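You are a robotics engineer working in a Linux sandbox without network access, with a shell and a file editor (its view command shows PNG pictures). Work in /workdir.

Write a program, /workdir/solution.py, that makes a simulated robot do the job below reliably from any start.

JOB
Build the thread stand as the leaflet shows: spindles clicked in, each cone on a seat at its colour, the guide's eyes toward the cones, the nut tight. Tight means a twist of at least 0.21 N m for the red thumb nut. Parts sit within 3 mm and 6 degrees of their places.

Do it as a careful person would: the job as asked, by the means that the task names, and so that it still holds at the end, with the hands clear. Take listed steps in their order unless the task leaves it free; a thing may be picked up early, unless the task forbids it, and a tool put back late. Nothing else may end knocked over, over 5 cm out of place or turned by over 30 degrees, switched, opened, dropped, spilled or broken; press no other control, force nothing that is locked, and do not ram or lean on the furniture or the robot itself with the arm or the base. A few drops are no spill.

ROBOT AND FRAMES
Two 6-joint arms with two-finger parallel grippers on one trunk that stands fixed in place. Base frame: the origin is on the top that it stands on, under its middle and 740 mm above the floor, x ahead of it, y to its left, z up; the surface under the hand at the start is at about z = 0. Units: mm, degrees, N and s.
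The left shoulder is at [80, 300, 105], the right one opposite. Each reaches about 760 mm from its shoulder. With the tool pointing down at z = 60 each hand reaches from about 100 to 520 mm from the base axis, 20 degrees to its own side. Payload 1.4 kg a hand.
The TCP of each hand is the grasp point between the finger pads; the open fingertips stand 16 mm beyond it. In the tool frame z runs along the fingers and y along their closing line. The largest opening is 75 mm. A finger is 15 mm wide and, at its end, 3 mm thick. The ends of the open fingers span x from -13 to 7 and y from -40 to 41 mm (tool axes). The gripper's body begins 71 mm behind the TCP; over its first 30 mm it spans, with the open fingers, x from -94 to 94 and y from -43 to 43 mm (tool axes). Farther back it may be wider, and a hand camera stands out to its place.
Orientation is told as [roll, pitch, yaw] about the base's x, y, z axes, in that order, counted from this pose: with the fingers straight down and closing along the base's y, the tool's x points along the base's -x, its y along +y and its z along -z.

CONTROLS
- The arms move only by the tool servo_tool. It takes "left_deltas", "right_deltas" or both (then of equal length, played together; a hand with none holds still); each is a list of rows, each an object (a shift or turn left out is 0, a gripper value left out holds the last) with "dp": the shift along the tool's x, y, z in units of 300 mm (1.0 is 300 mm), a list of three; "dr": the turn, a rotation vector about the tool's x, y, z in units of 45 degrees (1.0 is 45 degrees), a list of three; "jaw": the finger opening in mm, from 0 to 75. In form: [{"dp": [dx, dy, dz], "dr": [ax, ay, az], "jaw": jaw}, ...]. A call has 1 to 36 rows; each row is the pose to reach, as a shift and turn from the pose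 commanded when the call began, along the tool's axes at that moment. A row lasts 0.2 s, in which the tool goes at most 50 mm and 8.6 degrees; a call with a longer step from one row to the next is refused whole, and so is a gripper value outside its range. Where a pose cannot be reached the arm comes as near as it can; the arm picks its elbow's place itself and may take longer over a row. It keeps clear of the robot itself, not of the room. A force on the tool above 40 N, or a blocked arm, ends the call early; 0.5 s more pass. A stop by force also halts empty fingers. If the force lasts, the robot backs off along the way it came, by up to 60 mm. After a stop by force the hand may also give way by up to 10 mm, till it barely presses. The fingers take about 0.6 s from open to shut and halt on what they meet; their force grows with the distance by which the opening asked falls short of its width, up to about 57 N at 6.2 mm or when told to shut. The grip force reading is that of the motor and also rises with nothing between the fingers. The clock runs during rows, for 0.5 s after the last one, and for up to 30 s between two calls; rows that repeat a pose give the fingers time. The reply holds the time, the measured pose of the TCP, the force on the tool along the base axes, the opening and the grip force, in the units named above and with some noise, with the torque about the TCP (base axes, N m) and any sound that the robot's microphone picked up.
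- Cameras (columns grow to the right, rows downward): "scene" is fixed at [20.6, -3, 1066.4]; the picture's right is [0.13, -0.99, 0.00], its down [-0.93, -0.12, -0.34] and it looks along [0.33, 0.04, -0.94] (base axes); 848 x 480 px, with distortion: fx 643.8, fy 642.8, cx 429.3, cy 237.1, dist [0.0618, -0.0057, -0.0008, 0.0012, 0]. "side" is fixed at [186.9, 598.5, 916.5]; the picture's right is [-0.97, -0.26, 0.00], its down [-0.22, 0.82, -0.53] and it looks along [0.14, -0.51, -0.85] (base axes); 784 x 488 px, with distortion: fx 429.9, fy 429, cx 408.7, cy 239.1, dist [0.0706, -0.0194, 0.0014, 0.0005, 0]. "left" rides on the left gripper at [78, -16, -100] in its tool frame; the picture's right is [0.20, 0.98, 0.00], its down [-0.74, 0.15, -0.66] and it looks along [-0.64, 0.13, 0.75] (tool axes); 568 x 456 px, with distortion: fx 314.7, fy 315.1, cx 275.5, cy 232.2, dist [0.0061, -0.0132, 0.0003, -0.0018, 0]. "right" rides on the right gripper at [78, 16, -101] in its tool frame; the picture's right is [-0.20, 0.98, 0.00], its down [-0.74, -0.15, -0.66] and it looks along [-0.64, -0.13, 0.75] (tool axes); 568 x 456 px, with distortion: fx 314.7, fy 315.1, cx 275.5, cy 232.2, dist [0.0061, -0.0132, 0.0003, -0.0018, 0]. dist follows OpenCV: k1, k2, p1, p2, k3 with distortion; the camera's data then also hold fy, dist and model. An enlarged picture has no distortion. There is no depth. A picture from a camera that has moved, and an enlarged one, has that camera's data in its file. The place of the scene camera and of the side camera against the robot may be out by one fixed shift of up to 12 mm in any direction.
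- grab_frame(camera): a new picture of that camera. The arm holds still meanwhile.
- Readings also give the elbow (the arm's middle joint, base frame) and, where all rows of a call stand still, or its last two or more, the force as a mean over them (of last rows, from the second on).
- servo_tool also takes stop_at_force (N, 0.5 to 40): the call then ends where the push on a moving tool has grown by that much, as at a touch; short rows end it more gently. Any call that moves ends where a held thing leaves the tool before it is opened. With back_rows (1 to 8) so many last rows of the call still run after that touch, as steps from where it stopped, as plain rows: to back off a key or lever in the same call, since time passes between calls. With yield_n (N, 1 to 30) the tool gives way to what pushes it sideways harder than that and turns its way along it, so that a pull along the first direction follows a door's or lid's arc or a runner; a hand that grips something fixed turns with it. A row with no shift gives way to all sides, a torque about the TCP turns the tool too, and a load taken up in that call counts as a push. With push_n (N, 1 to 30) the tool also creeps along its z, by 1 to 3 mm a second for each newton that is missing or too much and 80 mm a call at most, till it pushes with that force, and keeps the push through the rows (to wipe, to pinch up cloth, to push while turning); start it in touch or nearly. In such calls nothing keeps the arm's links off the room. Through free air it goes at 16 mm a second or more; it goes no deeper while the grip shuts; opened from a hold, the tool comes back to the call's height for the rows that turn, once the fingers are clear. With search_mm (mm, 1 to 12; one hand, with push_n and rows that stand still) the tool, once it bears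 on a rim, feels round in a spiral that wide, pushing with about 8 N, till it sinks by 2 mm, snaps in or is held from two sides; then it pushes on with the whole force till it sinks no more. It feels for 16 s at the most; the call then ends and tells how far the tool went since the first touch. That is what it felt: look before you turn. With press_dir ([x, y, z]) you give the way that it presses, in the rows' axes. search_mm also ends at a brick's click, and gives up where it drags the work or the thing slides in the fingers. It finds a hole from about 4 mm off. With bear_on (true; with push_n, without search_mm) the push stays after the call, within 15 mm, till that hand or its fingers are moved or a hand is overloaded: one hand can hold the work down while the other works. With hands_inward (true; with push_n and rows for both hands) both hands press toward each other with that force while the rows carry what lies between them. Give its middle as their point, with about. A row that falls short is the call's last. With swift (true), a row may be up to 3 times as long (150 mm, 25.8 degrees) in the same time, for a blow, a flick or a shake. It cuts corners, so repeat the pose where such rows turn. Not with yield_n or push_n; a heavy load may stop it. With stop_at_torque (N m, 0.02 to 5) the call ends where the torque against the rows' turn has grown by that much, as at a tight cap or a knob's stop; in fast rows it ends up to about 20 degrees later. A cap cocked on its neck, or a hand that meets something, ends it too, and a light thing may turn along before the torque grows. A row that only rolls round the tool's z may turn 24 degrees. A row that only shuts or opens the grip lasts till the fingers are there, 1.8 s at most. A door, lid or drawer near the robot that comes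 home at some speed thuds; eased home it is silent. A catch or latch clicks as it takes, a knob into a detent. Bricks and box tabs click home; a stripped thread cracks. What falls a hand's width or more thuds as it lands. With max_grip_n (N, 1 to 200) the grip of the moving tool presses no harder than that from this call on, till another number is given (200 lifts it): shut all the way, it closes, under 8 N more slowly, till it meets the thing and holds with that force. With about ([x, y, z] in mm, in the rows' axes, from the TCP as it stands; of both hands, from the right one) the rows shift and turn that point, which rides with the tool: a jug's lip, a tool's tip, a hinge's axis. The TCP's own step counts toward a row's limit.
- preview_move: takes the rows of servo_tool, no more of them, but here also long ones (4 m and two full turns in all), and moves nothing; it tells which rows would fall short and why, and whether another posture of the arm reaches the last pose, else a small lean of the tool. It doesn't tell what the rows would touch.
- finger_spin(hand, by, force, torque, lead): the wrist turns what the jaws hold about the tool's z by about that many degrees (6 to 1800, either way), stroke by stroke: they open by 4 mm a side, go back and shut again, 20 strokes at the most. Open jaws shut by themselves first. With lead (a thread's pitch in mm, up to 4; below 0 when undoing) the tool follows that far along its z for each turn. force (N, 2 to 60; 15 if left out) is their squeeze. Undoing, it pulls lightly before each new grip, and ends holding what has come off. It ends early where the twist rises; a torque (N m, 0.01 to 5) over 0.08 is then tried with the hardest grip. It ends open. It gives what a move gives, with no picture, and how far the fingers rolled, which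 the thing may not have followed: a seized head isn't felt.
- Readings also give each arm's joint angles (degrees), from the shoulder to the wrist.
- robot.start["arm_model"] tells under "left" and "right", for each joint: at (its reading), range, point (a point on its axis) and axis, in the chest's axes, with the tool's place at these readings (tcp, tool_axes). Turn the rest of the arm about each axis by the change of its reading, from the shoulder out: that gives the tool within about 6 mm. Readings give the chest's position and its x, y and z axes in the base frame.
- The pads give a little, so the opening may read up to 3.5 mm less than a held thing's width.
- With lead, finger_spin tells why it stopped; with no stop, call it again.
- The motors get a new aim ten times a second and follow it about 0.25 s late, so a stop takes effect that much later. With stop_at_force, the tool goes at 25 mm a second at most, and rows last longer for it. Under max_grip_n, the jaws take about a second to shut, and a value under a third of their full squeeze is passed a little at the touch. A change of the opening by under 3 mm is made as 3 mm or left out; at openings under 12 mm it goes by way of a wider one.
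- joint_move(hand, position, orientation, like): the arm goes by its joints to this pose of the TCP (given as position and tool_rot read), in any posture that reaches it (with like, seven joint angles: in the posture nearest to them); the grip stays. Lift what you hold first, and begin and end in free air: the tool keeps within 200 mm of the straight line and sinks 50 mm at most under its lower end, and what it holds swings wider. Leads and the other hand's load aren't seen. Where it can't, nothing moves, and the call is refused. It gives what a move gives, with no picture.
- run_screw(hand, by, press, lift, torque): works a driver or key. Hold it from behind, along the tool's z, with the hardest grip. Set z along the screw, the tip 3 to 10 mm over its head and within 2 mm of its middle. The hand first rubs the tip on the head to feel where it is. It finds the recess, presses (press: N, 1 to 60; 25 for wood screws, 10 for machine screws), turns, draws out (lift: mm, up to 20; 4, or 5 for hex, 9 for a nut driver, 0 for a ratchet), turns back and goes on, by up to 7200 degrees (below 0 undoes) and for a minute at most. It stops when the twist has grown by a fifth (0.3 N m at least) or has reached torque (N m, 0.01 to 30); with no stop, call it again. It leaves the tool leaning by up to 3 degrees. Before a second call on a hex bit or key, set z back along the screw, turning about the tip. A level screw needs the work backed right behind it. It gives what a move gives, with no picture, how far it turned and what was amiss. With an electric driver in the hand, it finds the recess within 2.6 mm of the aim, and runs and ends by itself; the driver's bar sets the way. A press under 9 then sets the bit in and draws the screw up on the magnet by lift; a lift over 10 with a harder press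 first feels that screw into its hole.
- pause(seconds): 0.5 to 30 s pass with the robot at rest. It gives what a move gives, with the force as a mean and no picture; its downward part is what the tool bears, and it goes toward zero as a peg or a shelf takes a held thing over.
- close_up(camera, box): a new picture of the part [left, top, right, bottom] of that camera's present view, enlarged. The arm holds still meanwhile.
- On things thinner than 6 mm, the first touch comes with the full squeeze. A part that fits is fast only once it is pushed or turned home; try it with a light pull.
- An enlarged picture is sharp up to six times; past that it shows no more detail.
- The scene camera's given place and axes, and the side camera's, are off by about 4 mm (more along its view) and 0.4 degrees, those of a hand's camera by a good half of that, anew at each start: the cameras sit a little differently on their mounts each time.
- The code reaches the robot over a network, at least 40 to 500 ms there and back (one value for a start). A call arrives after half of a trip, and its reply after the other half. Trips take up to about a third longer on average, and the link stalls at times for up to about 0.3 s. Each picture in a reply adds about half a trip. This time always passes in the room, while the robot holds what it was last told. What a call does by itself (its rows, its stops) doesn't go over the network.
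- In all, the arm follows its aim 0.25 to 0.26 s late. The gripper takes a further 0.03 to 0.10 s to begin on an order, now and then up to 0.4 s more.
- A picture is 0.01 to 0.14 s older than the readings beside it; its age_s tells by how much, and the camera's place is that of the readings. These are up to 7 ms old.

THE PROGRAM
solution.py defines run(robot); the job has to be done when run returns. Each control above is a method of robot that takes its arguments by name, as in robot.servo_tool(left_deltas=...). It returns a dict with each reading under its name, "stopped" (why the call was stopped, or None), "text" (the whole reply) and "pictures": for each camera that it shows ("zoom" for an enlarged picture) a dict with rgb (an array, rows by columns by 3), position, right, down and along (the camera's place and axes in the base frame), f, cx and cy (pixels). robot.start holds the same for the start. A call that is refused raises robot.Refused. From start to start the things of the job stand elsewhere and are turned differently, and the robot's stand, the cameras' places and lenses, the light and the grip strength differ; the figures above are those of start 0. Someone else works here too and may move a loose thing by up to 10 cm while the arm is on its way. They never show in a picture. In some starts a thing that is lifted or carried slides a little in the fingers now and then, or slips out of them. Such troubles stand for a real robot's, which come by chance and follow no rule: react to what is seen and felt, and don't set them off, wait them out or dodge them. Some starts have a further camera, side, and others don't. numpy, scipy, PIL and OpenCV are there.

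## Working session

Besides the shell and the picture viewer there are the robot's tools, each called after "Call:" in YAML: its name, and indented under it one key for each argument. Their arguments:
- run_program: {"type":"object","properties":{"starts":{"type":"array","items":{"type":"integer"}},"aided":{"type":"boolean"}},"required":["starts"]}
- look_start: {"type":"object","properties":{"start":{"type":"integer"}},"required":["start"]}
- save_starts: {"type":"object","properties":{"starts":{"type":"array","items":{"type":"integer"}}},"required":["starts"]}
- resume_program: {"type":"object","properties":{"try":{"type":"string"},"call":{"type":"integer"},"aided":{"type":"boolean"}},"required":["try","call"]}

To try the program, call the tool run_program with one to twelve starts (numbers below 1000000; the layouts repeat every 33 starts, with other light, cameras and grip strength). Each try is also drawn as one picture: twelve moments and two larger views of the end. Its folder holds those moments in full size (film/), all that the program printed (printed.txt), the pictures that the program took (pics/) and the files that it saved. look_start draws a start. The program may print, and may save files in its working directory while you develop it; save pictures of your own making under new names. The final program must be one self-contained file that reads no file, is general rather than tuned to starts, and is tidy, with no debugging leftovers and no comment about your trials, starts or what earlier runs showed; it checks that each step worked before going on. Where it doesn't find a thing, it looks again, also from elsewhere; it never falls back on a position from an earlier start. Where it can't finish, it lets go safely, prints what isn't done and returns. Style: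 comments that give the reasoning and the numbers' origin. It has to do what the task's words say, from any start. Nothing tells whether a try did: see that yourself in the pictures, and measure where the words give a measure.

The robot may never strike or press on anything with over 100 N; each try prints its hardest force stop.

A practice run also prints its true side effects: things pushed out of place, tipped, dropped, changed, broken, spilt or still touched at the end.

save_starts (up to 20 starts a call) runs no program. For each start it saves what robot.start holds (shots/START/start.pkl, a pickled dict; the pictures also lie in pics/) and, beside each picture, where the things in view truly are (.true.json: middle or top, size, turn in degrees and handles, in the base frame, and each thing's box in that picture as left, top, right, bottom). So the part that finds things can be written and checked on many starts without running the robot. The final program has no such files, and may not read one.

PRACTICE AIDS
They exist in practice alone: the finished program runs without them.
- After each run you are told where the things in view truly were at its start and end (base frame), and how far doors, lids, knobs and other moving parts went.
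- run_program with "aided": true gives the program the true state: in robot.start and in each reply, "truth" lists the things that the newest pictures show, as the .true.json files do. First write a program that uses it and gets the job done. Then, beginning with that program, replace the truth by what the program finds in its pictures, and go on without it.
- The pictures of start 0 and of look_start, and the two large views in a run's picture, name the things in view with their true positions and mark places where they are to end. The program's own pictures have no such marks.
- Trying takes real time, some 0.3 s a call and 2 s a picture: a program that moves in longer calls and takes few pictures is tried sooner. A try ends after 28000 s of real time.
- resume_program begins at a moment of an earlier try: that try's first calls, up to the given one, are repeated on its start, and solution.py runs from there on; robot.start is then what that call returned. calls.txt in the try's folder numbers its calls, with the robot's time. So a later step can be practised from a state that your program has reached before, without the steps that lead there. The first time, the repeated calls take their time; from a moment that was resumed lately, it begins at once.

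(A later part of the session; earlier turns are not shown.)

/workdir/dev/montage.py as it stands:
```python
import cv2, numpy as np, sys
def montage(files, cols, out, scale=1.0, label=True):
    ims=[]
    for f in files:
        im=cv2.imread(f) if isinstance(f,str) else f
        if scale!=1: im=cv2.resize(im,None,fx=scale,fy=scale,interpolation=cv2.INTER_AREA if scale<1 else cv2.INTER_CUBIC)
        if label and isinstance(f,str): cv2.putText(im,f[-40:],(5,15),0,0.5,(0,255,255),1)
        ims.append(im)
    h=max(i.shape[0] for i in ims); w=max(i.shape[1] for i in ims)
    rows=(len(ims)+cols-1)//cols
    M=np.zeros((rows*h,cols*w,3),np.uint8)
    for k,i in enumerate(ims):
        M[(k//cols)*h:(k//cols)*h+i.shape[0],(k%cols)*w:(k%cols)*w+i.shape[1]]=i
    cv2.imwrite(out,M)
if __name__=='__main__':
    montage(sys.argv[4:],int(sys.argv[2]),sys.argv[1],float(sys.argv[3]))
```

```bash
cd /workdir; grep -vE '^\s|^<run_path|^$|truth|candidate|^sol|stops so far|likely|swing' runs/034_start55/notes.txt | cut -c1-260 | head -90
```

```text
[8] rack end 0.35
[8] rack end 0.58
[8] rack end 0.18
[8] rack end 0.17
[11] base sighting left <base [ 236.1 -212.9   -6.6] lean 2.2 yaw 73.4 sup 0.84/268> rot[1.61 1.52 1.32] mm[-14.56  14.83  -6.66]
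[11] model left [-37.93  14.98  75.81  65.8   42.24 -27.2 ] 0.08
[14] base sighting left <base [ 249.2 -225.7   -1.4] lean 1.8 yaw 71.7 sup 0.98/278> rot[-0.4   1.75 -0.86] mm[ 4.1  -1.38 -1.48]
[14] model left [-76.84 -28.28 132.01  10.4  -14.4   94.22] 1.23
[16] base sighting left <base [ 249.8 -224.6   -2.5] lean 1.1 yaw 71.6 sup 0.99/263> rot[ 0.    1.13 -0.39] mm[-0.21 -0.83 -2.58]
[16] model left [-39.35  22.29  54.6   81.52  39.19 102.51] 2.69
[18] base sighting left <base [ 250.1 -227.1   -2.2] lean 0.5 yaw 72.0 sup 1.00/251> rot[ 0.4   0.32 -0.01] mm[ 0.54 -1.35 -2.27]
[18] model left [-66.21  11.82  72.23  63.54  -6.77  48.5 ] 2.55
[22] base sighting right <base [ 265.8 -229.1    2.4] lean 6.0 yaw 72.7 sup 1.00/277> rot[-1.64 -5.79  0.69] mm[15.82 -3.95  2.31]
[22] model right [  4.66 -18.92 104.82  78.21 -15.19  45.64] 0.39
[25] base sighting right <base [ 232.  -208.7    5.6] lean 1.1 yaw 71.3 sup 1.00/319> rot[ 0.55  0.9  -0.41] mm[-13.69  15.94   5.54]
[25] model right [  62.09  -49.8   125.12   80.19   25.7  -102.99] 1.32
[27] base sighting right <base [ 235.  -222.1   -2.2] lean 1.5 yaw 71.2 sup 1.00/260> rot[ 0.78 -1.31  0.26] mm[-0.76  2.01 -2.27]
[27] model right [ 54.85  -7.71 102.3   81.61  24.23 -54.73] 2.50
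[29] base sighting right <base [ 240.  -229.1    0.8] lean 1.1 yaw 71.1 sup 1.00/257> rot[-0.25 -1.03 -0.07] mm[ 3.85 -2.95  0.73]
[29] model right [  5.21 -29.54 106.52  78.64  -7.2  -92.51] 2.24
[34] base sighting left <base [ 236.8 -226.2   -2.6] lean 0.5 yaw 71.0 sup 1.00/274> rot[-0.1   0.52 -0.12] mm[ 1.04  1.07 -2.73]
[34] model left [ -57.77   29.78   55.27   77.7    19.41 -110.33] 2.23
[36] base sighting left <base [ 236.1 -226.6   -1.1] lean 0.4 yaw 70.9 sup 1.00/290> rot[ 0.06  0.38 -0.14] mm[ 0.24  0.33 -1.19]
[36] model left [-72.99  29.11  51.18  64.37  -0.39 -46.5 ] 2.23
[38] base sighting left <base [ 237.  -227.8   -0.1] lean 0.2 yaw 70.8 sup 1.00/273> rot[-0.14  0.16 -0.15] mm[ 0.95 -0.52 -0.17]
[38] model left [-58.63  34.66  42.51  81.35  32.24  12.27] 2.23
[40] base sighting left <base [ 235.2 -227.8   -0.1] lean 0.2 yaw 70.9 sup 0.99/263> rot[-0.06  0.15 -0.09] mm[-0.72  0.1  -0.2 ]
[40] model left [-51.92  38.83  44.63  78.11  29.71  60.59] 2.23
[42] base sighting left <base [ 236.2 -228.5    0.4] lean 0.3 yaw 71.0 sup 1.00/292> rot[-0.08 -0.29  0.03] mm[ 0.47 -0.65  0.3 ]
[42] model left [-72.63  32.49  56.9   80.52  -6.71  98.9 ] 2.23
[46] base sighting right <base [ 239.4 -226.6    2.8] lean 0.7 yaw 70.7 sup 1.00/291> rot[ 0.7  -0.27 -0.21] mm[3.44 1.55 2.76]
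[46] model right [ 57.71 -28.51 117.56  77.37  26.31  93.39] 4.89
[48] base sighting right <base [ 231.4 -229.4   -0.3] lean 0.5 yaw 71.0 sup 1.00/245> rot[0.18 0.48 0.11] mm[-4.16 -0.87 -0.36]
[48] model right [ 11.28 -18.22 112.18  73.     1.83 107.2 ] 4.00
[50] base sighting right <base [ 232.9 -227.    -1.4] lean 0.7 yaw 70.7 sup 1.00/310> rot[-0.24  0.68 -0.09] mm[-1.45  0.64 -1.47]
[50] model right [41.29 -1.7  91.27 81.43 15.11 90.19] 3.44
[52] base sighting right <base [ 232.3 -228.6   -0.9] lean 0.6 yaw 70.7 sup 1.00/263> rot[-0.14  0.58 -0.04] mm[-2.15 -0.74 -0.99]
[52] model right [26.4  -2.75 95.77 80.02  1.03 30.99] 3.70
[55] base sighting right <base [ 235.1 -225.     0.4] lean 0.9 yaw 70.7 sup 1.00/267> rot[ 0.94  0.12 -0.1 ] mm[1.06 3.22 0.34]
[55] model right [ 98.05 -22.01 123.86  78.18  37.98 -68.4 ] 4.54
[90] rack end 0.08
[90] rack end 0.14
[90] rack end 0.36
[90] rack end 0.49
[90] found 15 <base [ 233.4 -227.7    0.1] lean 0.0 yaw 70.7 sup 0.99/345> <leaflet [ 596.5 -192.1    0. ] lean 0.0 yaw -92.0 sup 0.41/85> <rack [ 466.7 -514.8    0. ] lean 0.0 yaw 88.8 sup 0.69/361> <mast [ 467.2 -621.3    7. ] lean 0.0 yaw -91.2 sup -1.00/-1
[90] marks [[0.16, 0.78, 1.03, 1.02, 0.53], [0.75, 0.17, 0.66, 0.98, 0.44], [0.97, 0.95, 1.53, 0.11, 0.89], [1.05, 0.57, 0.12, 1.53, 0.73], [0.54, 0.39, 0.69, 0.94, 0.06]]
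[90] STATE ready clock 220
[90] PLAN spindle 0.52 [('right', 10, 10)]
[92] inspect <spindle [ 467.4 -411.6    8.4] lean 1.2 yaw -91.2 sup 0.92/120> rot[0.35 1.12 0.04] mm[-4.22 -0.23 -0.62] ov_001.jpg
[94] inspect <spindle [ 468.  -412.     7.7] lean 1.2 yaw -90.8 sup 0.93/120> rot[-0.31  0.05  0.36] mm[ 0.53 -0.37 -0.73] ov_002.jpg
[95] at grip rot[ 0.02 -0.11  0.36] mm[ 0.27  0.2  -1.64]
[96] shut 8.70 57.0 rot[ 0.06 -0.02  0.03] mm[-0.15  0.53 -1.79]
[97] lifted 8.70 [-6.8  0.3 -3.5]
[102] work <spindle [ 205.6 -370.    28. ] lean 0.4 yaw 160.8 sup 0.91/168> <base [ 233.3 -226.8    0.7] lean 0.1 yaw 70.6 sup 1.00/157> rot[-0.01 -0.08 -0.01] mm[ 0.34 -0.19 -3.22] rot[ 0.    0.11 -0.12] mm[-0.04  0.84  0.58] ov_003.jpg
[104] lined up rot[-0.13 -0.19 -0.2 ] mm[ 0.18  0.03 -0.03]
[106] work <spindle [ 206.4 -370.    22.6] lean 0.5 yaw 160.4 sup 0.93/152> <base [ 233.1 -226.     0.5] lean 0.1 yaw 70.6 sup 1.00/103> rot[-0.33  0.05  0.03] mm[-0.08 -0.1  -0.08] rot[ 0.    0.12 -0.15] mm[-0.28  1.66  0.46] ov_004.jpg
[108] lined up rot[-0.41 -0.19 -0.3 ] mm[ 0.11 -0.2   0.07]
[109] enter [-0.12  0.6  -0.78] [0.9 1.7 6.7]
[110] enter [-0.13  0.23 -0.71] [-0.3  0.4  2.4]
[111] enter [ 0.41  0.61 -0.62] [ 0.4 -0.9  4.8]
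[112] enter [-1.72 -1.3  -1.42] [0.1 0.6 3. ]
[115] work <spindle [ 201.  -369.8   25.3] lean 1.3 yaw 161.6 sup 0.90/165> <base [ 234.  -226.7    0.8] lean 0.1 yaw 70.6 sup 1.00/155> rot[ 0.26 -0.01 -0.03] mm[0.04 0.11 0.23] rot[-0.05  0.05 -0.07] mm[0.64 0.98 0.74] ov_005.jpg
[120] lined up rot[ 0.12 -0.12 -0.07] mm[ 0.11  0.36 -0.29]
[122] work <spindle [ 207.1 -369.5   22.6] lean 0.2 yaw 160.6 sup 0.92/151> <base [ 233.1 -226.8    0.3] lean 0.1 yaw 70.5 sup 1.00/103> rot[-0.27  0.03  0.02] mm[-0.08 -0.02 -0.03] rot[-0.03  0.11 -0.17] mm[-0.26  0.9   0.24] ov_006.jpg
[125] lined up rot[-0.29  0.1  -0.04] mm[-0.24  0.08 -0.1 ]
[126] enter [-0.56 -0.55 -5.71] [0.8 1.9 0.5]
[127] press 10 rot[0.  0.5 0.1] mm[-2.53  0.19  0.31] [-1.  -1.2  9.4]
[128] press 14 rot[-0.04  0.44  0.02] mm[-3.01 -0.12 -0.02] [ 0.8  0.  13.8]
[129] press 18 rot[-0.15  0.32  0.01] mm[-3.29  0.07 -0.26] [ 1.5  0.  16. ]
[130] press 22 rot[-0.05  0.59 -0.02] mm[-4.04  0.28 -1.48] [ 0.2  0.  19.4]
[131]    | heard: snap
[131] press 26 rot[-0.01  0.76 -0.04] mm[-4.26  0.17 -3.17] [-0.3 -1.2 21. ]
[136] measure <spindle [ 208.4 -370.4    7.9] lean 0.3 yaw 70.8 sup 0.92/120> <base [ 235.1 -227.5    0.8] lean 0.1 yaw 70.8 sup 0.85/50> rot[ 0.33 -0.18  0.  ] mm[-0.03  0.28  0.36] ov_007.jpg
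[138] STATE spindle clock 328
[138] PLAN spindle 0.58 [('right', 10, 10)]
[140] inspect <spindle [ 478.5 -457.6   11.3] lean 0.1 yaw -91.2 sup 0.88/115> rot[ 0.08 -0.1   0.  ] mm[ 7.75 -4.24  2.31] ov_008.jpg
[142] inspect <spindle [ 474.7 -457.4   11.6] lean 0.1 yaw -91.2 sup 0.28/37> rot[-0.02  0.05  0.  ] mm[-3.83  0.26  0.26] ov_009.jpg
[142] TROUBLE the spindle is not where it was line 2579, in fit_part
[172] examined <spindle [ 573.9 -316.9   64.3] lean 130.4 yaw -71.1 sup 0.43/91> <spindle [ 583.3 -387.8    3.2] lean 51.9 yaw 109.3 sup 0.47/132>
[172] best <spindle [ 583.3 -387.8    3.2] lean 51.9 yaw 109.3 sup 0.47/132> ov_010.jpg
[172] REFOUND <spindle [ 583.3 -387.8    3.2] lean 51.9 yaw 109.3 sup 0.47/132> [104.84  69.79  -8.14] ov_011.jpg
[172] PLAN relay spindle 9.89 inf [] None
[172] PLAN spindle 9.89 [('right', 10, 63), ('left', 10, 50)]
[174] inspect <spindle [ 571.  -386.     3.1] lean 52.1 yaw 109.6 sup 0.43/59> rot[-0.12 -0.03  0.26] mm[-12.38   1.81  -0.11] ov_012.jpg
[176] inspect <spindle [ 569.6 -382.9    2.9] lean 52.0 yaw 107.9 sup 0.44/50> rot[ 0.04  0.03 -1.69] mm[-1.36  3.15 -0.13] ov_013.jpg
[185] at grip rot[-2.23 -7.55 -0.2 ] mm[19.23 -6.21 33.47]
[186] shut 0.00 43.6 rot[-2.2  -7.55 -0.22] mm[19.24 -6.23 33.47]
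[188] TROUBLE the spindle was missed by the fingers le "solution.py", line 2438, in persist
[209] examined <spindle [ 578.2 -295.8   21.6] lean 97.9 yaw 80.2 sup 0.33/93> <spindle [ 581.5 -390.5    6.4] lean 78.3 yaw -98.9 sup 0.37/107>
[209] best <spindle [ 581.5 -390.5    6.4] lean 78.3 yaw -98.9 sup 0.37/107> ov_014.jpg
```

```bash
cd /workdir; grep -vE '^\s|^<run_path|^$|truth|candidate|^sol|stops so far|likely|swing' runs/034_start55/notes.txt | cut -c1-230 | sed -n '91,200p' | grep -E "inspect|TROUBLE|REFOUND|PLAN|STATE|\|"; ls runs/034_start55 | head -30; grep -E "found 15" runs/034_start55/notes.txt | tr '<' '\n' | cut -c1-100; grep -iE "truth" runs/034_start55/notes.txt | head -5 | cut -c1-300; cat dev/off.py
```

```text
[270] REFOUND <spindle [ 475.6 -456.4   11.3] lean 27.7 yaw 96.1 sup 0.56/141> [-93.95 -73.56   8.33] ov_016.jpg
[270] PLAN spindle 0.74 [('right', 10, 10)]
[272] inspect <spindle [ 466.6 -453.7   10.3] lean 27.6 yaw 91.5 sup 0.58/70> rot[-0.09  0.14 -4.63] mm[-9.06  2.68 -0.98] ov_017.jpg
[274] inspect <spindle [ 466.7 -455.     8.8] lean 27.6 yaw 90.2 sup 0.67/74> rot[-0.03  0.03 -1.31] mm[ 0.12 -1.3  -1.52] ov_018.jpg
[301]    | heard: snap
[308] STATE spindle clock 730
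[308] PLAN spindle 5.10 [('right', 10, 50)]
[310] inspect <spindle [ 465.2 -571.3    7.8] lean 0.2 yaw -91.2 sup 0.31/14> rot[-0.05 -0.21 -0.  ] mm[-2.86  8.03 -1.23] ov_022.jpg
[310] TROUBLE the spindle is not where it was ne 2579, in fit_part
[396] TROUBLE the spindle is nowhere to be seen Traceback (most recent call last):
[481] TROUBLE the spindle is nowhere to be seen Traceback (most recent call last):
[574] REFOUND <spindle [ 467.6 -578.8    9.2] lean 0.0 yaw -92.3 sup 0.59/456> [-0.45  0.58  0.25] ov_026.jpg
[574] PLAN spindle 7.18 [('right', 10, 50)]
[576] inspect <spindle [ 464.6 -573.     7.1] lean 0.1 yaw -92.3 sup 0.24/9> rot[-0.08 -0.02 -0.  ] mm[-2.96  5.73 -2.17] ov_027.jpg
[576] TROUBLE the spindle is not where it was ne 2579, in fit_part
[600] REFOUND <spindle [ 467.6 -580.9    8.7] lean 0.0 yaw -92.3 sup 0.61/636> [ 0.02 -2.09 -0.52] ov_028.jpg
[600] PLAN spindle 7.63 [('right', 10, 50)]
[602] inspect <spindle [ 464.9 -575.2    6.5] lean 0.1 yaw -92.3 sup 0.28/11> rot[-0.07 -0.02  0.  ] mm[-2.73  5.67 -2.21] ov_029.jpg
[602] TROUBLE the spindle is not where it was ne 2579, in fit_part
[625] REFOUND <spindle [ 465.9 -579.     8.7] lean 0.0 yaw -91.1 sup 0.57/544> [-1.73  1.82 -0.06] ov_030.jpg
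[625] PLAN spindle 8.87 [('right', 10, 50)]
[627] inspect <spindle [ 458.5 -576.6    8. ] lean 0.1 yaw -91.1 sup 0.32/13> rot[-0.03 -0.07 -0.  ] mm[-7.39  2.44 -0.63] ov_031.jpg
[627] TROUBLE the spindle is not where it was ne 2579, in fit_part
[652] REFOUND <spindle [ 463.3 -580.     5.1] lean 0.2 yaw -140.6 sup 0.70/160> [-2.6  -0.96 -3.53] ov_033.jpg
[652] PLAN spindle 7.53 [('right', 10, 50)]
[655] inspect <spindle [ 464.4 -576.5    3.5] lean 0.2 yaw -140.6 sup 0.94/31> rot[-0.03  0.1   0.02] mm[ 1.09  3.52 -1.66] ov_034.jpg
[657] inspect <spindle [ 464.4 -576.5    3.5] lean 0.2 yaw -140.6 sup 0.00/0> rot[-0.  0.  0.] mm[0. 0. 0.] ov_035.jpg
[657] TROUBLE the spindle is not where it was line 2579, in fit_part
[745] TROUBLE the spindle is nowhere to be seen Traceback (most recent call last):
[827] REFOUND <spindle [ 466.3 -579.8    3.4] lean 0.2 yaw -138.1 sup 0.57/339> [ 1.86 -3.31 -0.05] ov_038.jpg
[827] PLAN spindle 7.79 [('right', 10, 50)]
[829] inspect <spindle [ 465.2 -575.8    1.9] lean 0.2 yaw -138.1 sup 0.73/8> rot[-0.04 -0.01  0.01] mm[-1.04  4.01 -1.54] ov_039.jpg
[829] TROUBLE the spindle is not where it was ne 2579, in fit_part
calls.txt
film
film.png
log.pkl
notes.txt
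ov
ov_001.jpg
ov_002.jpg
ov_003.jpg
ov_004.jpg
ov_005.jpg
ov_006.jpg
ov_007.jpg
ov_008.jpg
ov_009.jpg
ov_010.jpg
ov_011.jpg
ov_012.jpg
ov_013.jpg
ov_014.jpg
ov_015.jpg
ov_016.jpg
ov_017.jpg
ov_018.jpg
ov_019.jpg
ov_020.jpg
ov_021.jpg
ov_022.jpg
ov_023.jpg
ov_024.jpg
[90] found 15 
base [ 233.4 -227.7    0.1] lean 0.0 yaw 70.7 sup 0.99/345> 
leaflet [ 596.5 -192.1    0. ] lean 0.0 yaw -92.0 sup 0.41/85> 
rack [ 466.7 -514.8    0. ] lean 0.0 yaw 88.8 sup 0.69/361> 
mast [ 467.2 -621.3    7. ] lean 0.0 yaw -91.2 sup -1.00/-1> 
spindle [ 471.6 -411.4    9. ] lean 0.0 yaw -91.2 sup -1.00/-1> 
spindle [ 470.7 -453.4    9. ] lean 0.0 yaw -91.2 sup -1.00/-1> 
spindle [ 469.9 -495.4    9. ] lean 0.0 yaw -91.2 sup -1.00/-1> 
spindle [ 469.  -537.4    9. ] lean 0.0 yaw -91.2 sup -1.00/-1> 
spindle [ 468.1 -579.3    9. ] lean 0.0 yaw -91.2 sup -1.00/-1> 
bar [537.6  69.9  12. ] lean 88.4 yaw -83.5 sup 0.75/761> 
rest [491.7  44.3   0.2] lean 0.0 yaw 88.6 sup 0.83/179> 
teal cone [153.9 166.2   0.1] lean 0.0 yaw 8.2 sup 0.91/550> 
pink cone [407.1   8.9   0. ] lean 0.0 yaw 6.7 sup 0.95/1162> 
purple cone [294.9  51.6   0. ] lean 0.0 yaw -0.7 sup 0.93/1034> 
yellow cone [ 73.8 -72.3   0. ] lean 0.0 yaw -5.7 sup 0.90/185> 
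black cone [251.1 137.9   0. ] lean 0.0 yaw 8.2 sup 0.85/654> 
seat [ 210.1 -471.9    0.2] lean 0.0 yaw -0.4 sup 0.83/563> 
seat [ 297.9 -484.3    0.1] lean 0.0 yaw 0.0 sup 0.86/641> 
seat [ 405.5 -340.1    0. ] lean 0.0 yaw -0.3 sup 0.81/545> 
seat [ 146.8 -594.     0. ] lean 0.0 yaw 0.0 sup 0.75/255> 
seat [ 408.8 -587.2    0. ] lean 0.0 yaw 0.2 sup 0.89/551> 
nut [ 500.5 -325.4    0.1] lean 0.0 yaw -2.7 sup 0.99/226>
import sys; sys.path.insert(0,'/workdir/dev')
from fake import *
from montage import montage
np.set_printoptions(precision=2,suppress=True,linewidth=170)
def build(*extra):
    src=''.join(open(f).read() for f in sorted(glob.glob('/workdir/src/*.py')))+''.join(open('/workdir/dev/'+f).read() for f in ('devtools.py',)+extra)
    p=f'/tmp/w/sol_{os.getpid()}.py'; open(p,'w').write(src); m=load_module(p); m.ECHO[0]=True; return m
def run_views(m,run,errors=None,only=None):
    """all pictures of a run as Views with calibrated cameras: {n:(view,eye,q,way)}"""
    R=Replay(run); c=m.Cell(R); c.unknown=[]
    if errors is None: errors=pickle.load(open(R.dir+'/cal.pkl','rb'))['errors']
    for a,e in zip(c.arms,errors): a.errors=e
    out={}
    for e in R.log:
        if 'refused' in e: continue
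        if 'left_position' in e['reply']:
            c.reply=e['reply']; [a.update() for a in c.arms]
        if e['reply']['pictures'] and (only is None or e['n'] in only):
            name=e['args']['camera']; eye={'left':c.arms[0],'right':c.arms[1]}.get(name,name)
            T=eye.tcp()@eye.lens_mount() if name in('left','right') else c.places[name]
            v=m.View(list(R.reply(e)['pictures'].values())[0],m.Thing(name,None,T),c.blockers(eye)); v.tcps=[a.tcp() for a in c.arms]; v.reply=c.reply
            v.rgb=list(R.reply(e)['pictures'].values())[0]['rgb']; out[e['n']]=v
    return c,out
def plane(v,O,ex,ey,xs,ys,s,step=None,gain=1):
    """picture of the plane O + x ex + y ey, with a mm grid"""
    x=np.arange(xs[0],xs[1],1/s); y=np.arange(ys[1],ys[0],-1/s); X,Y=np.meshgrid(x,y)
    P=np.array(O,float)+X[...,None]*np.array(ex)+Y[...,None]*np.array(ey); px=v.project(P).astype(np.float32)
    im=cv2.remap(np.ascontiguousarray(v.rgb[...,::-1]),px[...,0],px[...,1],cv2.INTER_CUBIC)
    if gain!=1: im=(255*(im/255.)**gain).astype(np.uint8)
    if step:
        g=im.copy()
        for a in np.arange(np.ceil(xs[0]/step)*step,xs[1],step): u=int(round((a-xs[0])*s)); cv2.line(g,(u,0),(u,len(y)),(255,255,0),1)
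        for a in np.arange(np.ceil(ys[0]/step)*step,ys[1],step): u=int(round((ys[1]-a)*s)); cv2.line(g,(0,u),(len(x),u),(255,255,0),1)
        im=cv2.addWeighted(im,.75,g,.25,0)
        for a in np.arange(np.ceil(xs[0]/step/2)*step*2,xs[1],2*step): cv2.putText(im,f'{a:g}',(int((a-xs[0])*s)-5,10),0,.35,(0,0,255),1)
        for a in np.arange(np.ceil(ys[0]/step/2)*step*2,ys[1],2*step): cv2.putText(im,f'{a:g}',(0,int((ys[1]-a)*s)+4),0,.35,(0,0,255),1)
    return im
def tile(ims,cols,out='/workdir/dev/m1.png',scale=1): montage(ims,cols,out,scale)
def side(m,v,T,xs,zs,s,step,gain=1):
    d=v.camera.T[:3,3]-T[:3,3]; ex=m.unit(np.cross(T[:3,2],d)); return plane(v,T[:3,3],ex,T[:3,2],xs,zs,s,step,gain)
def tune(m,make,p0,cases,reach=3,rounds=4,sd=2.):
    """cases: list of (views, T, cov). Fits shape parameters and poses together."""
    from scipy.optimize import least_squares
    p=np.array(p0,float); Ts=[c[1] for c in cases]; n=len(p)
    for r in range(rounds):
        data=[]; S=make(*p); dS=[make(*(p+1e-3*e)) for e in np.eye(n)]
        for k,(vs,T0,cov) in enumerate(cases):
            for v in vs:
                eye=m.apply(m.inv(Ts[k]),v.camera.T[:3,3]); rows=S.edges(eye); t=m.Thing('x',S,Ts[k])
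                pts,px,nr,col=v.outline(t)
                if not len(pts): continue
                loc=m.apply(m.inv(Ts[k]),pts); sc=v.scale(pts.mean(0)); off=v.find_edges(px,nr,col,max(2,reach*sc*.55**r))
                G=[]
                for s2 in dS:
                    e2=s2.edges(eye)[:,:3]; i=np.linalg.norm(loc[:,None]-e2[None],axis=2).argmin(1); d=(e2[i]-loc)/1e-3; d[np.linalg.norm(d,axis=1)>20]=0; G.append(d)
                ok=np.isfinite(off); data.append((k,v,loc[ok],np.array(G)[:,ok],nr[ok],((px*nr).sum(1)+off)[ok],sc))
        def res(x):
            o=[]
            for k,v,loc,G,nr,goal,sc in data:
                o.append(((v.project(m.apply(m.nudged(Ts[k],x[n+6*k:n+6*k+6]),loc+np.tensordot(x[:n],G,1)))*nr).sum(1)-goal)/(.3+.05*sc))
            for k,(vs,T0,cov) in enumerate(cases): o.append(np.linalg.cholesky(np.linalg.inv(cov)).T@m.twist_between(T0,m.nudged(Ts[k],x[n+6*k:n+6*k+6])))
            return np.r_[np.concatenate(o),(p+x[:n]-p0)/sd]
        s=least_squares(res,np.zeros(n+6*len(cases)),loss='soft_l1',x_scale='jac'); p=p+s.x[:n]; Ts=[m.nudged(T,s.x[n+6*k:n+6*k+6]) for k,T in enumerate(Ts)]
    print('params',p,'+-',np.sqrt(np.diag(np.linalg.pinv(s.jac.T@s.jac)))[:n]); return p,Ts
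def resumed_views(m,run,first='010_start0',only=None):
    global Replay
    _R=Replay
    def R2(r):
        x=_R(r); x.start=pickle.load(open(f'/workdir/runs/{first}/log.pkl','rb'))['start']; return x
    Replay=R2
    try: return run_views(m,run,only=only)
    finally: Replay=_R
```

```bash
cd /workdir; cat src/50_cell.py src/45_armclass.py
```

```text
# ----------------------------------------------------------------------------------------------
# The cell: both arms, the cameras and all that is known to stand on the table.
# ----------------------------------------------------------------------------------------------
FAR = 45.0  # clearances beyond this all count the same


def clearance(movers, obstacles):
    """The least gap between the movers, which have many poses each, and the obstacles."""
    points = np.concatenate([apply(m.T, m.shape.skin) for m in movers], -2).astype(np.float32)
    gaps = np.full(len(points), FAR)
    low, high = points.min(1), points.max(1)
    for thing in obstacles:
        corners = apply(thing.T, thing.shape.corners)
        lo, hi = corners.min(0) - FAR, corners.max(0) + FAR
        rows = np.flatnonzero(((high > lo) & (low < hi)).all(1))
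        row, column = np.nonzero(((points[rows] > lo) & (points[rows] < hi)).all(2))
        if len(row):
            np.minimum.at(gaps, rows[row], thing.shape.gap(apply(inv(thing.T), points[rows[row], column])))
    return gaps


def canopy(height, with_leaflet=False):
    """Room to keep out of where it is not known what stands there: the table up to some height,
    and the strip beyond the arms' reach in which a leaflet may lean."""
    solids = [box((130, 900), (-900, 900), (0, height))]
    if with_leaflet:
        solids.append(Solid([(x, y, z) for y in (-900, 900) for x, z in ((510, 0), (670, 280), (900, 280), (900, 0))]))
    return Thing("canopy", Shape(solids), np.eye(4))


class Cell:
    def __init__(self, robot):
        self.robot, self.reply = robot, robot.start
        self.random = np.random.default_rng(0)
        self.arms = [Arm(self, "left"), Arm(self, "right")]
        self.fixed = {name: picture for name, picture in robot.start["pictures"].items()
                      if name not in ("left", "right")}
        self.places = {name: camera_pose(picture) for name, picture in self.fixed.items()}
        self.lenses = {name: Lens(picture) for name, picture in robot.start["pictures"].items()}
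        self.things, self.tables, self.clicks = [], {}, 0
        # The table, sunk a little as fingertips have to work right on it, and the scene camera's pole.
        self.fixtures = [Thing("table", Shape([box((-500, 1500), (-1500, 1500), (-100, -10))]), np.eye(4)),
                         Thing("pole", Shape([drum((65, 0), (65, 70)), drum((40, 0), (40, 1000))]), np.eye(4))]
        self.unknown = [canopy(205, True)]
        self.whim = 0.0  # chance in the plans' costs, so that a new attempt differs from one that failed

    def call(self, name, **arguments):
        try:
            reply = getattr(self.robot, name)(**arguments)
        except self.robot.Refused as refusal:
            raise Trouble(f"{name} was refused: {refusal}")
        self.clicks += any(sound in reply["text"].partition("heard")[2] for sound in ("snap", "click"))
        if "left_position" in reply:
            self.reply = reply
            for arm in self.arms:
                arm.update()
        return reply

    def other(self, arm):
        return self.arms[arm is self.arms[0]]

    # Pictures.
    def view(self, eye, about=None, width=None):
        """A picture by an arm or a fixed camera; enlarged if a point and a width (mm) are given."""
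        name = eye.name if isinstance(eye, Arm) else eye
        T = eye.tcp() @ eye.lens_mount() if isinstance(eye, Arm) else self.places[name]
        lens = self.lenses[name]
        if about is None:
            picture = self.call("grab_frame", camera=name)["pictures"][name]
        else:
            local = apply(inv(T), about)
            # Six times is the most that an enlarged picture resolves.
            half = np.clip(width / 2 * lens.focal[0] / max(local[2], 30), lens.size[1] / 12, lens.size[1] / 2)
            half = half * lens.size / lens.size[1]
            middle = np.clip(lens.project(local), half, lens.size - half)
            frame = [int(round(v)) for v in (*(middle - half), *(middle + half))]
            picture = self.call("close_up", camera=name, box=frame)["pictures"]["zoom"]
        return View(picture, Thing(name, None, T), self.blockers(eye))

    def blockers(self, eye):
        return [part for arm in self.arms for part in arm.body()
                if not (arm is eye and part.name in ("camera", "bracket"))] + self.fixtures[1:] * (eye != "scene")

    # Keeping clear.
    def standing(self, *without):
        held = [arm.held for arm in self.arms]
        return [thing for thing in self.things if thing not in held and thing not in without]

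    @contextlib.contextmanager
    def avoiding(self, things):
        before, self.unknown = self.unknown, self.unknown + things
        try:
            yield
        finally:
            self.unknown = before

    def room(self, arm, postures, opening=None, around=None):
        """For each posture, the arm's clearance. Unless the obstacles are given, all count, and
        so does what the arm carries."""
        opening = arm.gape() if opening is None else opening
        hand, camera, bracket, wrist, forearm = arm.body(postures, opening)[:5]
        movers = [hand, camera, bracket]
        if around is None:
            other = self.other(arm)
            around = self.standing() + self.unknown + other.body() + [other.held] * bool(other.held)
            movers += [arm.held.at(hand.T @ arm.in_hand)] if arm.held else []
        around = around + self.fixtures
        # The links are only roughly known, so they keep 10 mm more.
        return np.min([arm.own_room(postures, opening), clearance(movers, around),
                       clearance([wrist, forearm], around) - 10, clearance([camera], self.fixtures) - 10], 0)

    def raised(self, arm, q, rise):
        """The posture with the hand so much higher; it tips outward where the wrist runs out."""
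        T = arm.frames(q)[-1]
        inward = unit((arm.foot[:3, 3] - T[:3, 3]) * (1, 1, 0))
        for pull in (0, 30, 60, 100, 150):
            high = arm.joints_for(shift(UP * rise + inward * pull) @ T)
            if np.isfinite(high).all():
                return np.clip(high, LOW + 3 * DEG, HIGH - 3 * DEG)
        return q

    def rows_through(self, arm, corners):
        """Postures along straight lines in joint space, paced to 40 mm and 7 degrees a row."""
        fine = np.vstack([np.linspace(a, b, 30) for a, b in zip(corners, corners[1:])])
        poses = links(arm.foot, fine)[-1]
        steps = twist_between(poses[:-1], poses[1:])
        rows = np.maximum.reduce([np.linalg.norm(steps[:, 3:], axis=1) / 40,
                                  np.linalg.norm(steps[:, :3], axis=1) / (7 * DEG),
                                  np.abs(np.diff(fine, axis=0)).max(1) / (9 * DEG)])
        done = np.r_[0, np.cumsum(rows + 1e-9)]
        # Three rows to speed up and three to slow down.
        speeds = np.minimum(1, np.minimum(*(np.arange(1, int(done[-1]) + 5)[::k] for k in (1, -1))) / 4)
        marks = np.cumsum(speeds) / speeds.sum() * done[-1]
        return np.stack([np.interp(marks, done, joint) for joint in fine.T], 1)

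    def detours(self, arm, goal):
        """Lists of postures on the way to a goal: none, then both ends raised more and more, then
        with a posture in between that is drawn by lot."""
        heights = [arm.frames(q)[-1][2, 3] for q in (arm.q, goal)]
        yield []
        for height in (140, 200, 260, 320, 400):
            yield [self.raised(arm, q, max(height - z, 25)) for q, z in zip((arm.q, goal), heights)]
        vias = self.random.normal((arm.q + goal) / 2, 0.6, (400, 6))
        vias = vias[(joint_room(vias) > 5) & (links(arm.foot, vias)[-1][:, 2, 3] > 200)]
        for k, via in enumerate(itertools.islice(self.free(arm, vias), 30)):
            rise = (0, 60, 120)[k % 3]
            yield [self.raised(arm, arm.q, rise), via, self.raised(arm, goal, rise)] if rise else [via]

    def route(self, arm, goal, opening=None, tries=36, least=17):
        """Rows to a posture that keep 25 mm from all things, less only near the two ends. Failing
        that, the widest way will do down to so many mm, and a narrow one is taken at half speed."""
        if joint_room(goal) < 0:
            return None
        best = (-np.inf, None)
        for tried, detour in enumerate(itertools.islice(self.detours(arm, goal), tries)):
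            rows = self.rows_through(arm, [arm.q, *detour, goal])
            path = np.vstack([arm.q, rows])
            checked = np.vstack([path[0], np.stack([(path[1:] + path[:-1]) / 2, path[1:]], 1).reshape(-1, 6)])
            gaps = self.room(arm, checked, opening)
            places = links(arm.foot, checked)[-1][:, :3, 3]
            ends = [gaps[k] - 3 + 0.2 * np.linalg.norm(places - places[k], axis=1) for k in (0, -1)]
            width = 25 + (gaps - np.minimum(np.minimum(*ends), 25)).min()
            if width > best[0]:
                best = (width, rows if width > 17 else checked[1:])
            if best[0] >= (25 if tried < 5 else 20):
                break
        return best[1] if best[0] > least else None

    def travel(self, arm, goal, opening=None):
        rows = self.route(arm, goal, opening, least=12 - 2 * self.whim)
        if rows is None:
            raise Trouble(f"no free way for the {arm.name} arm")
        arm.follow(rows, opening)

    def park(self, arm):
        if np.abs(arm.parked() - arm.q).max() > 3 * DEG:
            self.travel(arm, arm.parked())

    # Looking.
    def outlooks(self, arm, target, distance, elevation, bearing=(-180, 180), count=20000):
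        """Postures in which the hand's camera has the target in the half of its picture that
        the fingers leave free. The ranges tell where the camera may be, seen from the target."""
        far = self.random.uniform(*distance, count)
        up, around, roll, pitch, pan = (self.random.uniform(*span, count) * DEG for span in
                                        (elevation, bearing, (-180, 180), (-27, -12), (-20, 20)))
        T = shift(target) @ turn(2, around) @ turn(1, -up - np.pi / 2)
        T[:, :3, 3] -= T[:, :3, 2] * far[:, None]
        postures = arm.joints_for(T @ turn(2, roll) @ turn(1, pan) @ turn(0, pitch) @ inv(arm.lens_mount()))
        # Near its own foot the arm would refuse to go on.
        frames = links(arm.foot, np.nan_to_num(postures))
        outside = np.min([np.linalg.norm((T[:, :2, 3] - arm.foot[:2, 3]), axis=1)
                          for T in (frames[-1], frames[-1] @ arm.mount)], 0) > 150
        return postures[(joint_room(postures) > 6) & outside & (np.abs(postures[:, 0]) < 100 * DEG)]

    def sight(self, arm, q, points, things, farthest=np.inf):
        """Which of the points the arm's camera would see from this posture."""
        hand, _, _, *arm_links = arm.body(q)
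        T, lens = hand.T @ arm.lens_mount(), self.lenses[arm.name]
        local = apply(inv(T), points)
        seen = lens.holds(lens.project(local), 10) & (local[:, 2] > 0) & (np.linalg.norm(local, axis=1) < farthest)
        seen[seen] = ~hidden(points[seen], T[:3, 3], [hand, *arm_links, *self.other(arm).body(), *things])
        return seen

    def go_and_look(self, arm, postures, points, things, costs=0.0, needed=0.85):
        """Goes to the nearest of the postures that is free and shows the points."""
        costs = costs + np.linalg.norm((postures - arm.q) * (1, 1, 1, 0.7, 0.7, 0.5), axis=1)
        ranked = []
        for q in itertools.islice(self.free(arm, postures[np.argsort(costs)]), 120):
            share = self.sight(arm, q, points, things).mean()
            if share > 0.3:
                ranked.append((-min(share, needed), len(ranked), q))
            if sum(entry[0] == -needed for entry in ranked) == 3:
                break
        for _, _, q in sorted(ranked)[:6]:
            rows = self.route(arm, q, tries=6)
            if rows is not None:
                arm.follow(rows)
                return True
        return False

    def free(self, arm, postures):
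        """Those of the postures, in their order, that keep 20 mm from everything."""
        for first in range(0, len(postures), 40):
            batch = postures[first:first + 40]
            # A camera has no need to dip among the cones.
            above = clearance(arm.body(batch)[:2], [canopy(105)])
            yield from batch[np.minimum(self.room(arm, batch) - 10, above) > 20]


def eased(distance):
    """Shares of a way that is so many full rows long, with a soft start and end."""
    n = int(np.ceil(1.5 * distance)) + 1
    t = np.arange(1, n + 1) / n
    return t * t * (3 - 2 * t)


class Arm:
    """One arm: its readings (q), its command (aim), and the model that tells where it truly is."""

    def __init__(self, cell, name):
        self.cell, self.name = cell, name
        self.side = 1 if name == "right" else -1
        self.foot = shift(*cell.reply["arm_model"][name]["point"][0][:2], 0)
        self.errors = ERRORS[:, 0].copy()
        self.q = self.aim = solve_joints(self.foot, self.read_pose())
        self.mount = inv(self.read_pose()) @ camera_pose(cell.reply["pictures"][name])
        self.way = np.zeros(6)  # on which side of its play each joint lies, -1 to 1
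        self.held = self.in_hand = self.hold = None  # the part, its pose in the tool's frame, the opening

    def reading(self, what):
        return np.array(self.cell.reply[f"{self.name}_{what}"])

    def gape(self):
        return float(self.reading("gripper_width"))

    def read_pose(self):
        turned = Rotation.from_euler("xyz", self.reading("tool_rot"), degrees=True)
        return pose(turned.as_rotvec(), self.reading("position")) @ TOOL_DOWN

    def update(self):
        # The pose is the finer reading, but with the elbow near straight it leaves the joints in
        # doubt. So both count, each by its scatter: 0.05 degrees and 0.1 mm.
        q = (self.reading("joint angles")[[0, 1, 3, 4, 5, 6]] - (0, 0, 0, 0, 90, 0)) * DEG
        q[[0, 4, 5]] *= self.side
        frames, weights = links(self.foot, q), np.repeat([1, 0.05 * DEG / 0.1], 3)
        J = jacobian(frames, frames[-1][:3, 3]) * weights[:, None]
        q += np.linalg.solve(J.T @ J + np.eye(6), J.T @ (twist_between(frames[-1], self.read_pose()) * weights))
        self.way = np.clip(self.way + (q - self.q) / (0.15 * DEG), -1, 1)
        self.q = q
        if self.held:
            self.held.T = self.tcp() @ self.in_hand

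    # The model.
    def true_foot(self, errors):
        return self.foot @ pose((*errors[9:11] * DEG, 0), errors[6:9])

    def bias(self, q, way, errors):
        return (errors[:6] + errors[17:23] * gravity(links(self.foot, q)) + errors[23:] * way) * DEG

    def frames(self, q, way=0, errors=None):
        errors = self.errors if errors is None else errors
        return links(self.true_foot(errors), q + self.bias(q, way, errors))

    def chain(self, q, truly):
        """The frames from the foot to the TCP, as they truly are or as the readings have them."""
        return [self.true_foot(self.errors), *self.frames(q)] if truly else [self.foot, *links(self.foot, q)]

    def lens_mount(self, errors=None):
        errors = self.errors if errors is None else errors
        return shift(errors[11:14]) @ self.mount @ pose(errors[14:17] * DEG)

    def tcp(self):
        return self.frames(self.q, self.way)[-1]

    def joints_for(self, T, way=0):
        """The readings at which the TCP is truly at T."""
        q = solve_joints(self.true_foot(self.errors), T)
        return q - self.bias(q - self.errors[:6] * DEG, way, self.errors)

    def body(self, q=None, opening=None):
        """The hand and the links as things, at present or for many postures."""
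        frames = self.frames(self.q, self.way) if q is None else self.frames(q)
        opening = self.gape() if opening is None else opening
        return [Thing("hand", hand_shape(2 * round(opening / 2)), frames[-1]),
                Thing("camera", CAMERA_CASE, frames[-1] @ self.lens_mount()),
                Thing("bracket", BRACKET, frames[-1]),
                *(Thing("link", LINKS[j], frames[j]) for j in (3, 2, 1, 0)),
                Thing("foot", KEEP_OUT[0], self.true_foot(self.errors))]

    def own_room(self, postures, opening):
        """For each posture, how far the hand and its load keep from the arm's own body and from the
        parked other arm, both truly and by the readings, which the robot goes by. The hand's shape
        is 4 mm on the safe side, which only the other arm needs."""
        parts = [(hand_shape(2 * round(opening / 2)), KEYED[0]), (CAMERA_CASE, self.mount)]
        parts += [(self.held.shape, self.in_hand)] if self.held else []
        other, gaps = self.cell.other(self), []
        for truly in (True, False):
            tools = self.chain(postures, truly)[-1]
            near = (np.linalg.norm(tools[:, :2, 3] - other.foot[:2, 3], axis=1) < 400).any()
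            for arm, q, grace in [(self, postures, 4)] + [(other, other.parked(), 0)] * int(near):
                for link, shape in zip(arm.chain(q, truly), KEEP_OUT):
                    gaps.append(grace + clearance([Thing("part", part, inv(link) @ tools @ T) for part, T in parts],
                                                  [Thing("link", shape, KEYED[0])]))
        return np.min(gaps, 0)

    def parked(self):
        """High up and turned to its own side, where it is out of the way and of the pictures."""
        heading = -self.side * 50 * DEG
        place = self.foot[:3, 3] + (290 * np.cos(heading), 290 * np.sin(heading), 330)
        return self.joints_for(shift(place) @ tool_turn(heading, 40 * DEG))

    # Motion.
    def send(self, aims, jaw=None, **options):
        """Commands these postures, one to a row. A call's rows count from its first pose, so
        20 rows of 8 degrees keep their turn under half a circle."""
        path = np.vstack([self.aim, aims])
        poses = links(self.foot, path)[-1]
        steps = np.linalg.norm(twist_between(poses[:-1], poses[1:]).reshape(-1, 2, 3), axis=2)
        parts = (steps / (8.3 * DEG, 48)).max(1).astype(int) + 1
        aims = [aim for a, b, n in zip(path, path[1:], parts) for aim in np.linspace(a, b, n + 1)[1:]]
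        for first in range(0, len(aims), 20):
            batch = np.array(aims[first:first + 20])
            rows = [{"dp": (T[:3, 3] / 300).tolist(),
                     "dr": (Rotation.from_matrix(T[:3, :3]).as_rotvec() / (45 * DEG)).tolist(),
                     **({} if jaw is None else {"jaw": float(jaw)})}
                    for T in inv(links(self.foot, self.aim)[-1]) @ links(self.foot, batch)[-1]]
            reply = self.cell.call("servo_tool", **{self.name + "_deltas": rows}, **options)
            self.aim = batch[-1]
            stopped = reply["stopped"] or "out of reach" * ("out of reach" in reply["text"])
            if stopped:
                self.take_up_command()
            # A part that has only swung round between the pads still keeps them apart.
            if self.held and jaw is None and self.gape() < self.hold - 4:
                part, self.held = self.held, None
                raise Lost(part, "has slipped out of the fingers")
            if stopped:
                raise Stopped(f"the {self.name} arm stopped: {stopped}")

    def take_up_command(self):
        """Rows count from the command, which a stop leaves unknown. joint_move sets it anew."""
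        T = links(self.foot, self.q)[-1]
        self.aim = self.q
        turned = Rotation.from_matrix((T @ TOOL_DOWN)[:3, :3]).as_euler("xyz", degrees=True)
        self.cell.call("joint_move", hand=self.name, position=T[:3, 3].tolist(),
                       orientation=turned.tolist())

    def lead(self, lead, step):
        """How far the command must lead for a step. A joint that goes on keeps its lag; one that
        turns back gets a little less than its usual friction, as falling short is easier to mend."""
        onward = np.maximum(lead * np.sign(step), 0.75 * FRICTION)
        return np.sign(step) * np.where(np.abs(step) > 0.7 * DEG, FRICTION, np.minimum(onward, 2.5 * FRICTION))

    def follow(self, postures, jaw=None, wait=0, **options):
        """Goes through the postures, after some rows' wait for the fingers. Each joint's command
        leads by what its friction takes."""
        lead, resting, aims = self.aim - self.q, self.q, [self.aim] * wait
        for q in postures:
            moving = np.abs(q - resting) > 0.05 * DEG
            lead = np.where(moving, self.lead(lead, q - resting), lead)
            resting = np.where(moving, q, resting)
            aims.append(np.clip(resting + lead, LOW, HIGH))
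        self.send(aims + aims[-1:], jaw, **options)

    def line_to(self, T, pace=25.0):
        """Postures along the straight line to T, up to pace mm apart."""
        start = self.tcp()
        twist = twist_between(start, T)
        rows = max(np.linalg.norm(twist[3:]) / pace, np.linalg.norm(twist[:3]) / (6 * DEG))
        poses = np.array([nudged(start, twist * share) for share in eased(rows)])
        plain = self.joints_for(poses)
        if joint_room(plain).min() < 0.5:
            raise Trouble(f"the {self.name} arm cannot reach along that line")
        steps = np.diff(np.vstack([self.joints_for(start), plain]), axis=0)
        ways = itertools.accumulate(steps, lambda way, step: np.clip(way + step / (0.08 * DEG), -1, 1),
                                    initial=self.way)
        return self.joints_for(poses, np.array(list(ways))[1:])

    def glide(self, T, pace=25.0, jaw=None):
        self.follow(self.line_to(T, pace), jaw)

    def settle(self, T, within=0.5, point=(0, 0, 0)):
        """Brings a point on the hand (tool frame) to within so many mm of its place at T, seen
        from above. The big joints stick and slip by some mm, so the wrist does the last part."""
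        for _ in range(8):
            here = apply(self.tcp(), point)
            miss = apply(T, point) - here
            if np.linalg.norm(miss) > 3:
                self.glide(T)
            elif np.linalg.norm(miss[:2]) > within:
                step = np.zeros(6)
                step[3:5] = np.linalg.solve(jacobian(self.frames(self.q), here)[3:5, 3:5], miss[:2])
                self.follow([self.q + step])
            else:
                break

    def bear(self, T, point, force, torque=(0, 0, 0)):
        """The command at which the hand, held at T, presses on a point with this force (N) and
        torque (N m). Simply aiming deeper would push sideways as well."""
        q = self.joints_for(T)
        J = jacobian(self.frames(q), point)
        return q + (np.dot(torque, J[:3]) + np.dot(force, J[3:]) / 1000) / STIFFNESS

    def ramp(self, aims, step=1.0):
        """Moves the command through these postures, by some degrees a row, and rests."""
        rows = [self.aim]
        for aim in aims:
            rows += list(np.linspace(rows[-1], aim, int(np.abs(aim - rows[-1]).max() / (step * DEG)) + 2)[1:])
        self.send(rows[1:] + rows[-1:] * 2)

    def jaws(self, opening, rows=4, **options):
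        self.send([self.aim] * rows, opening, **options)
```

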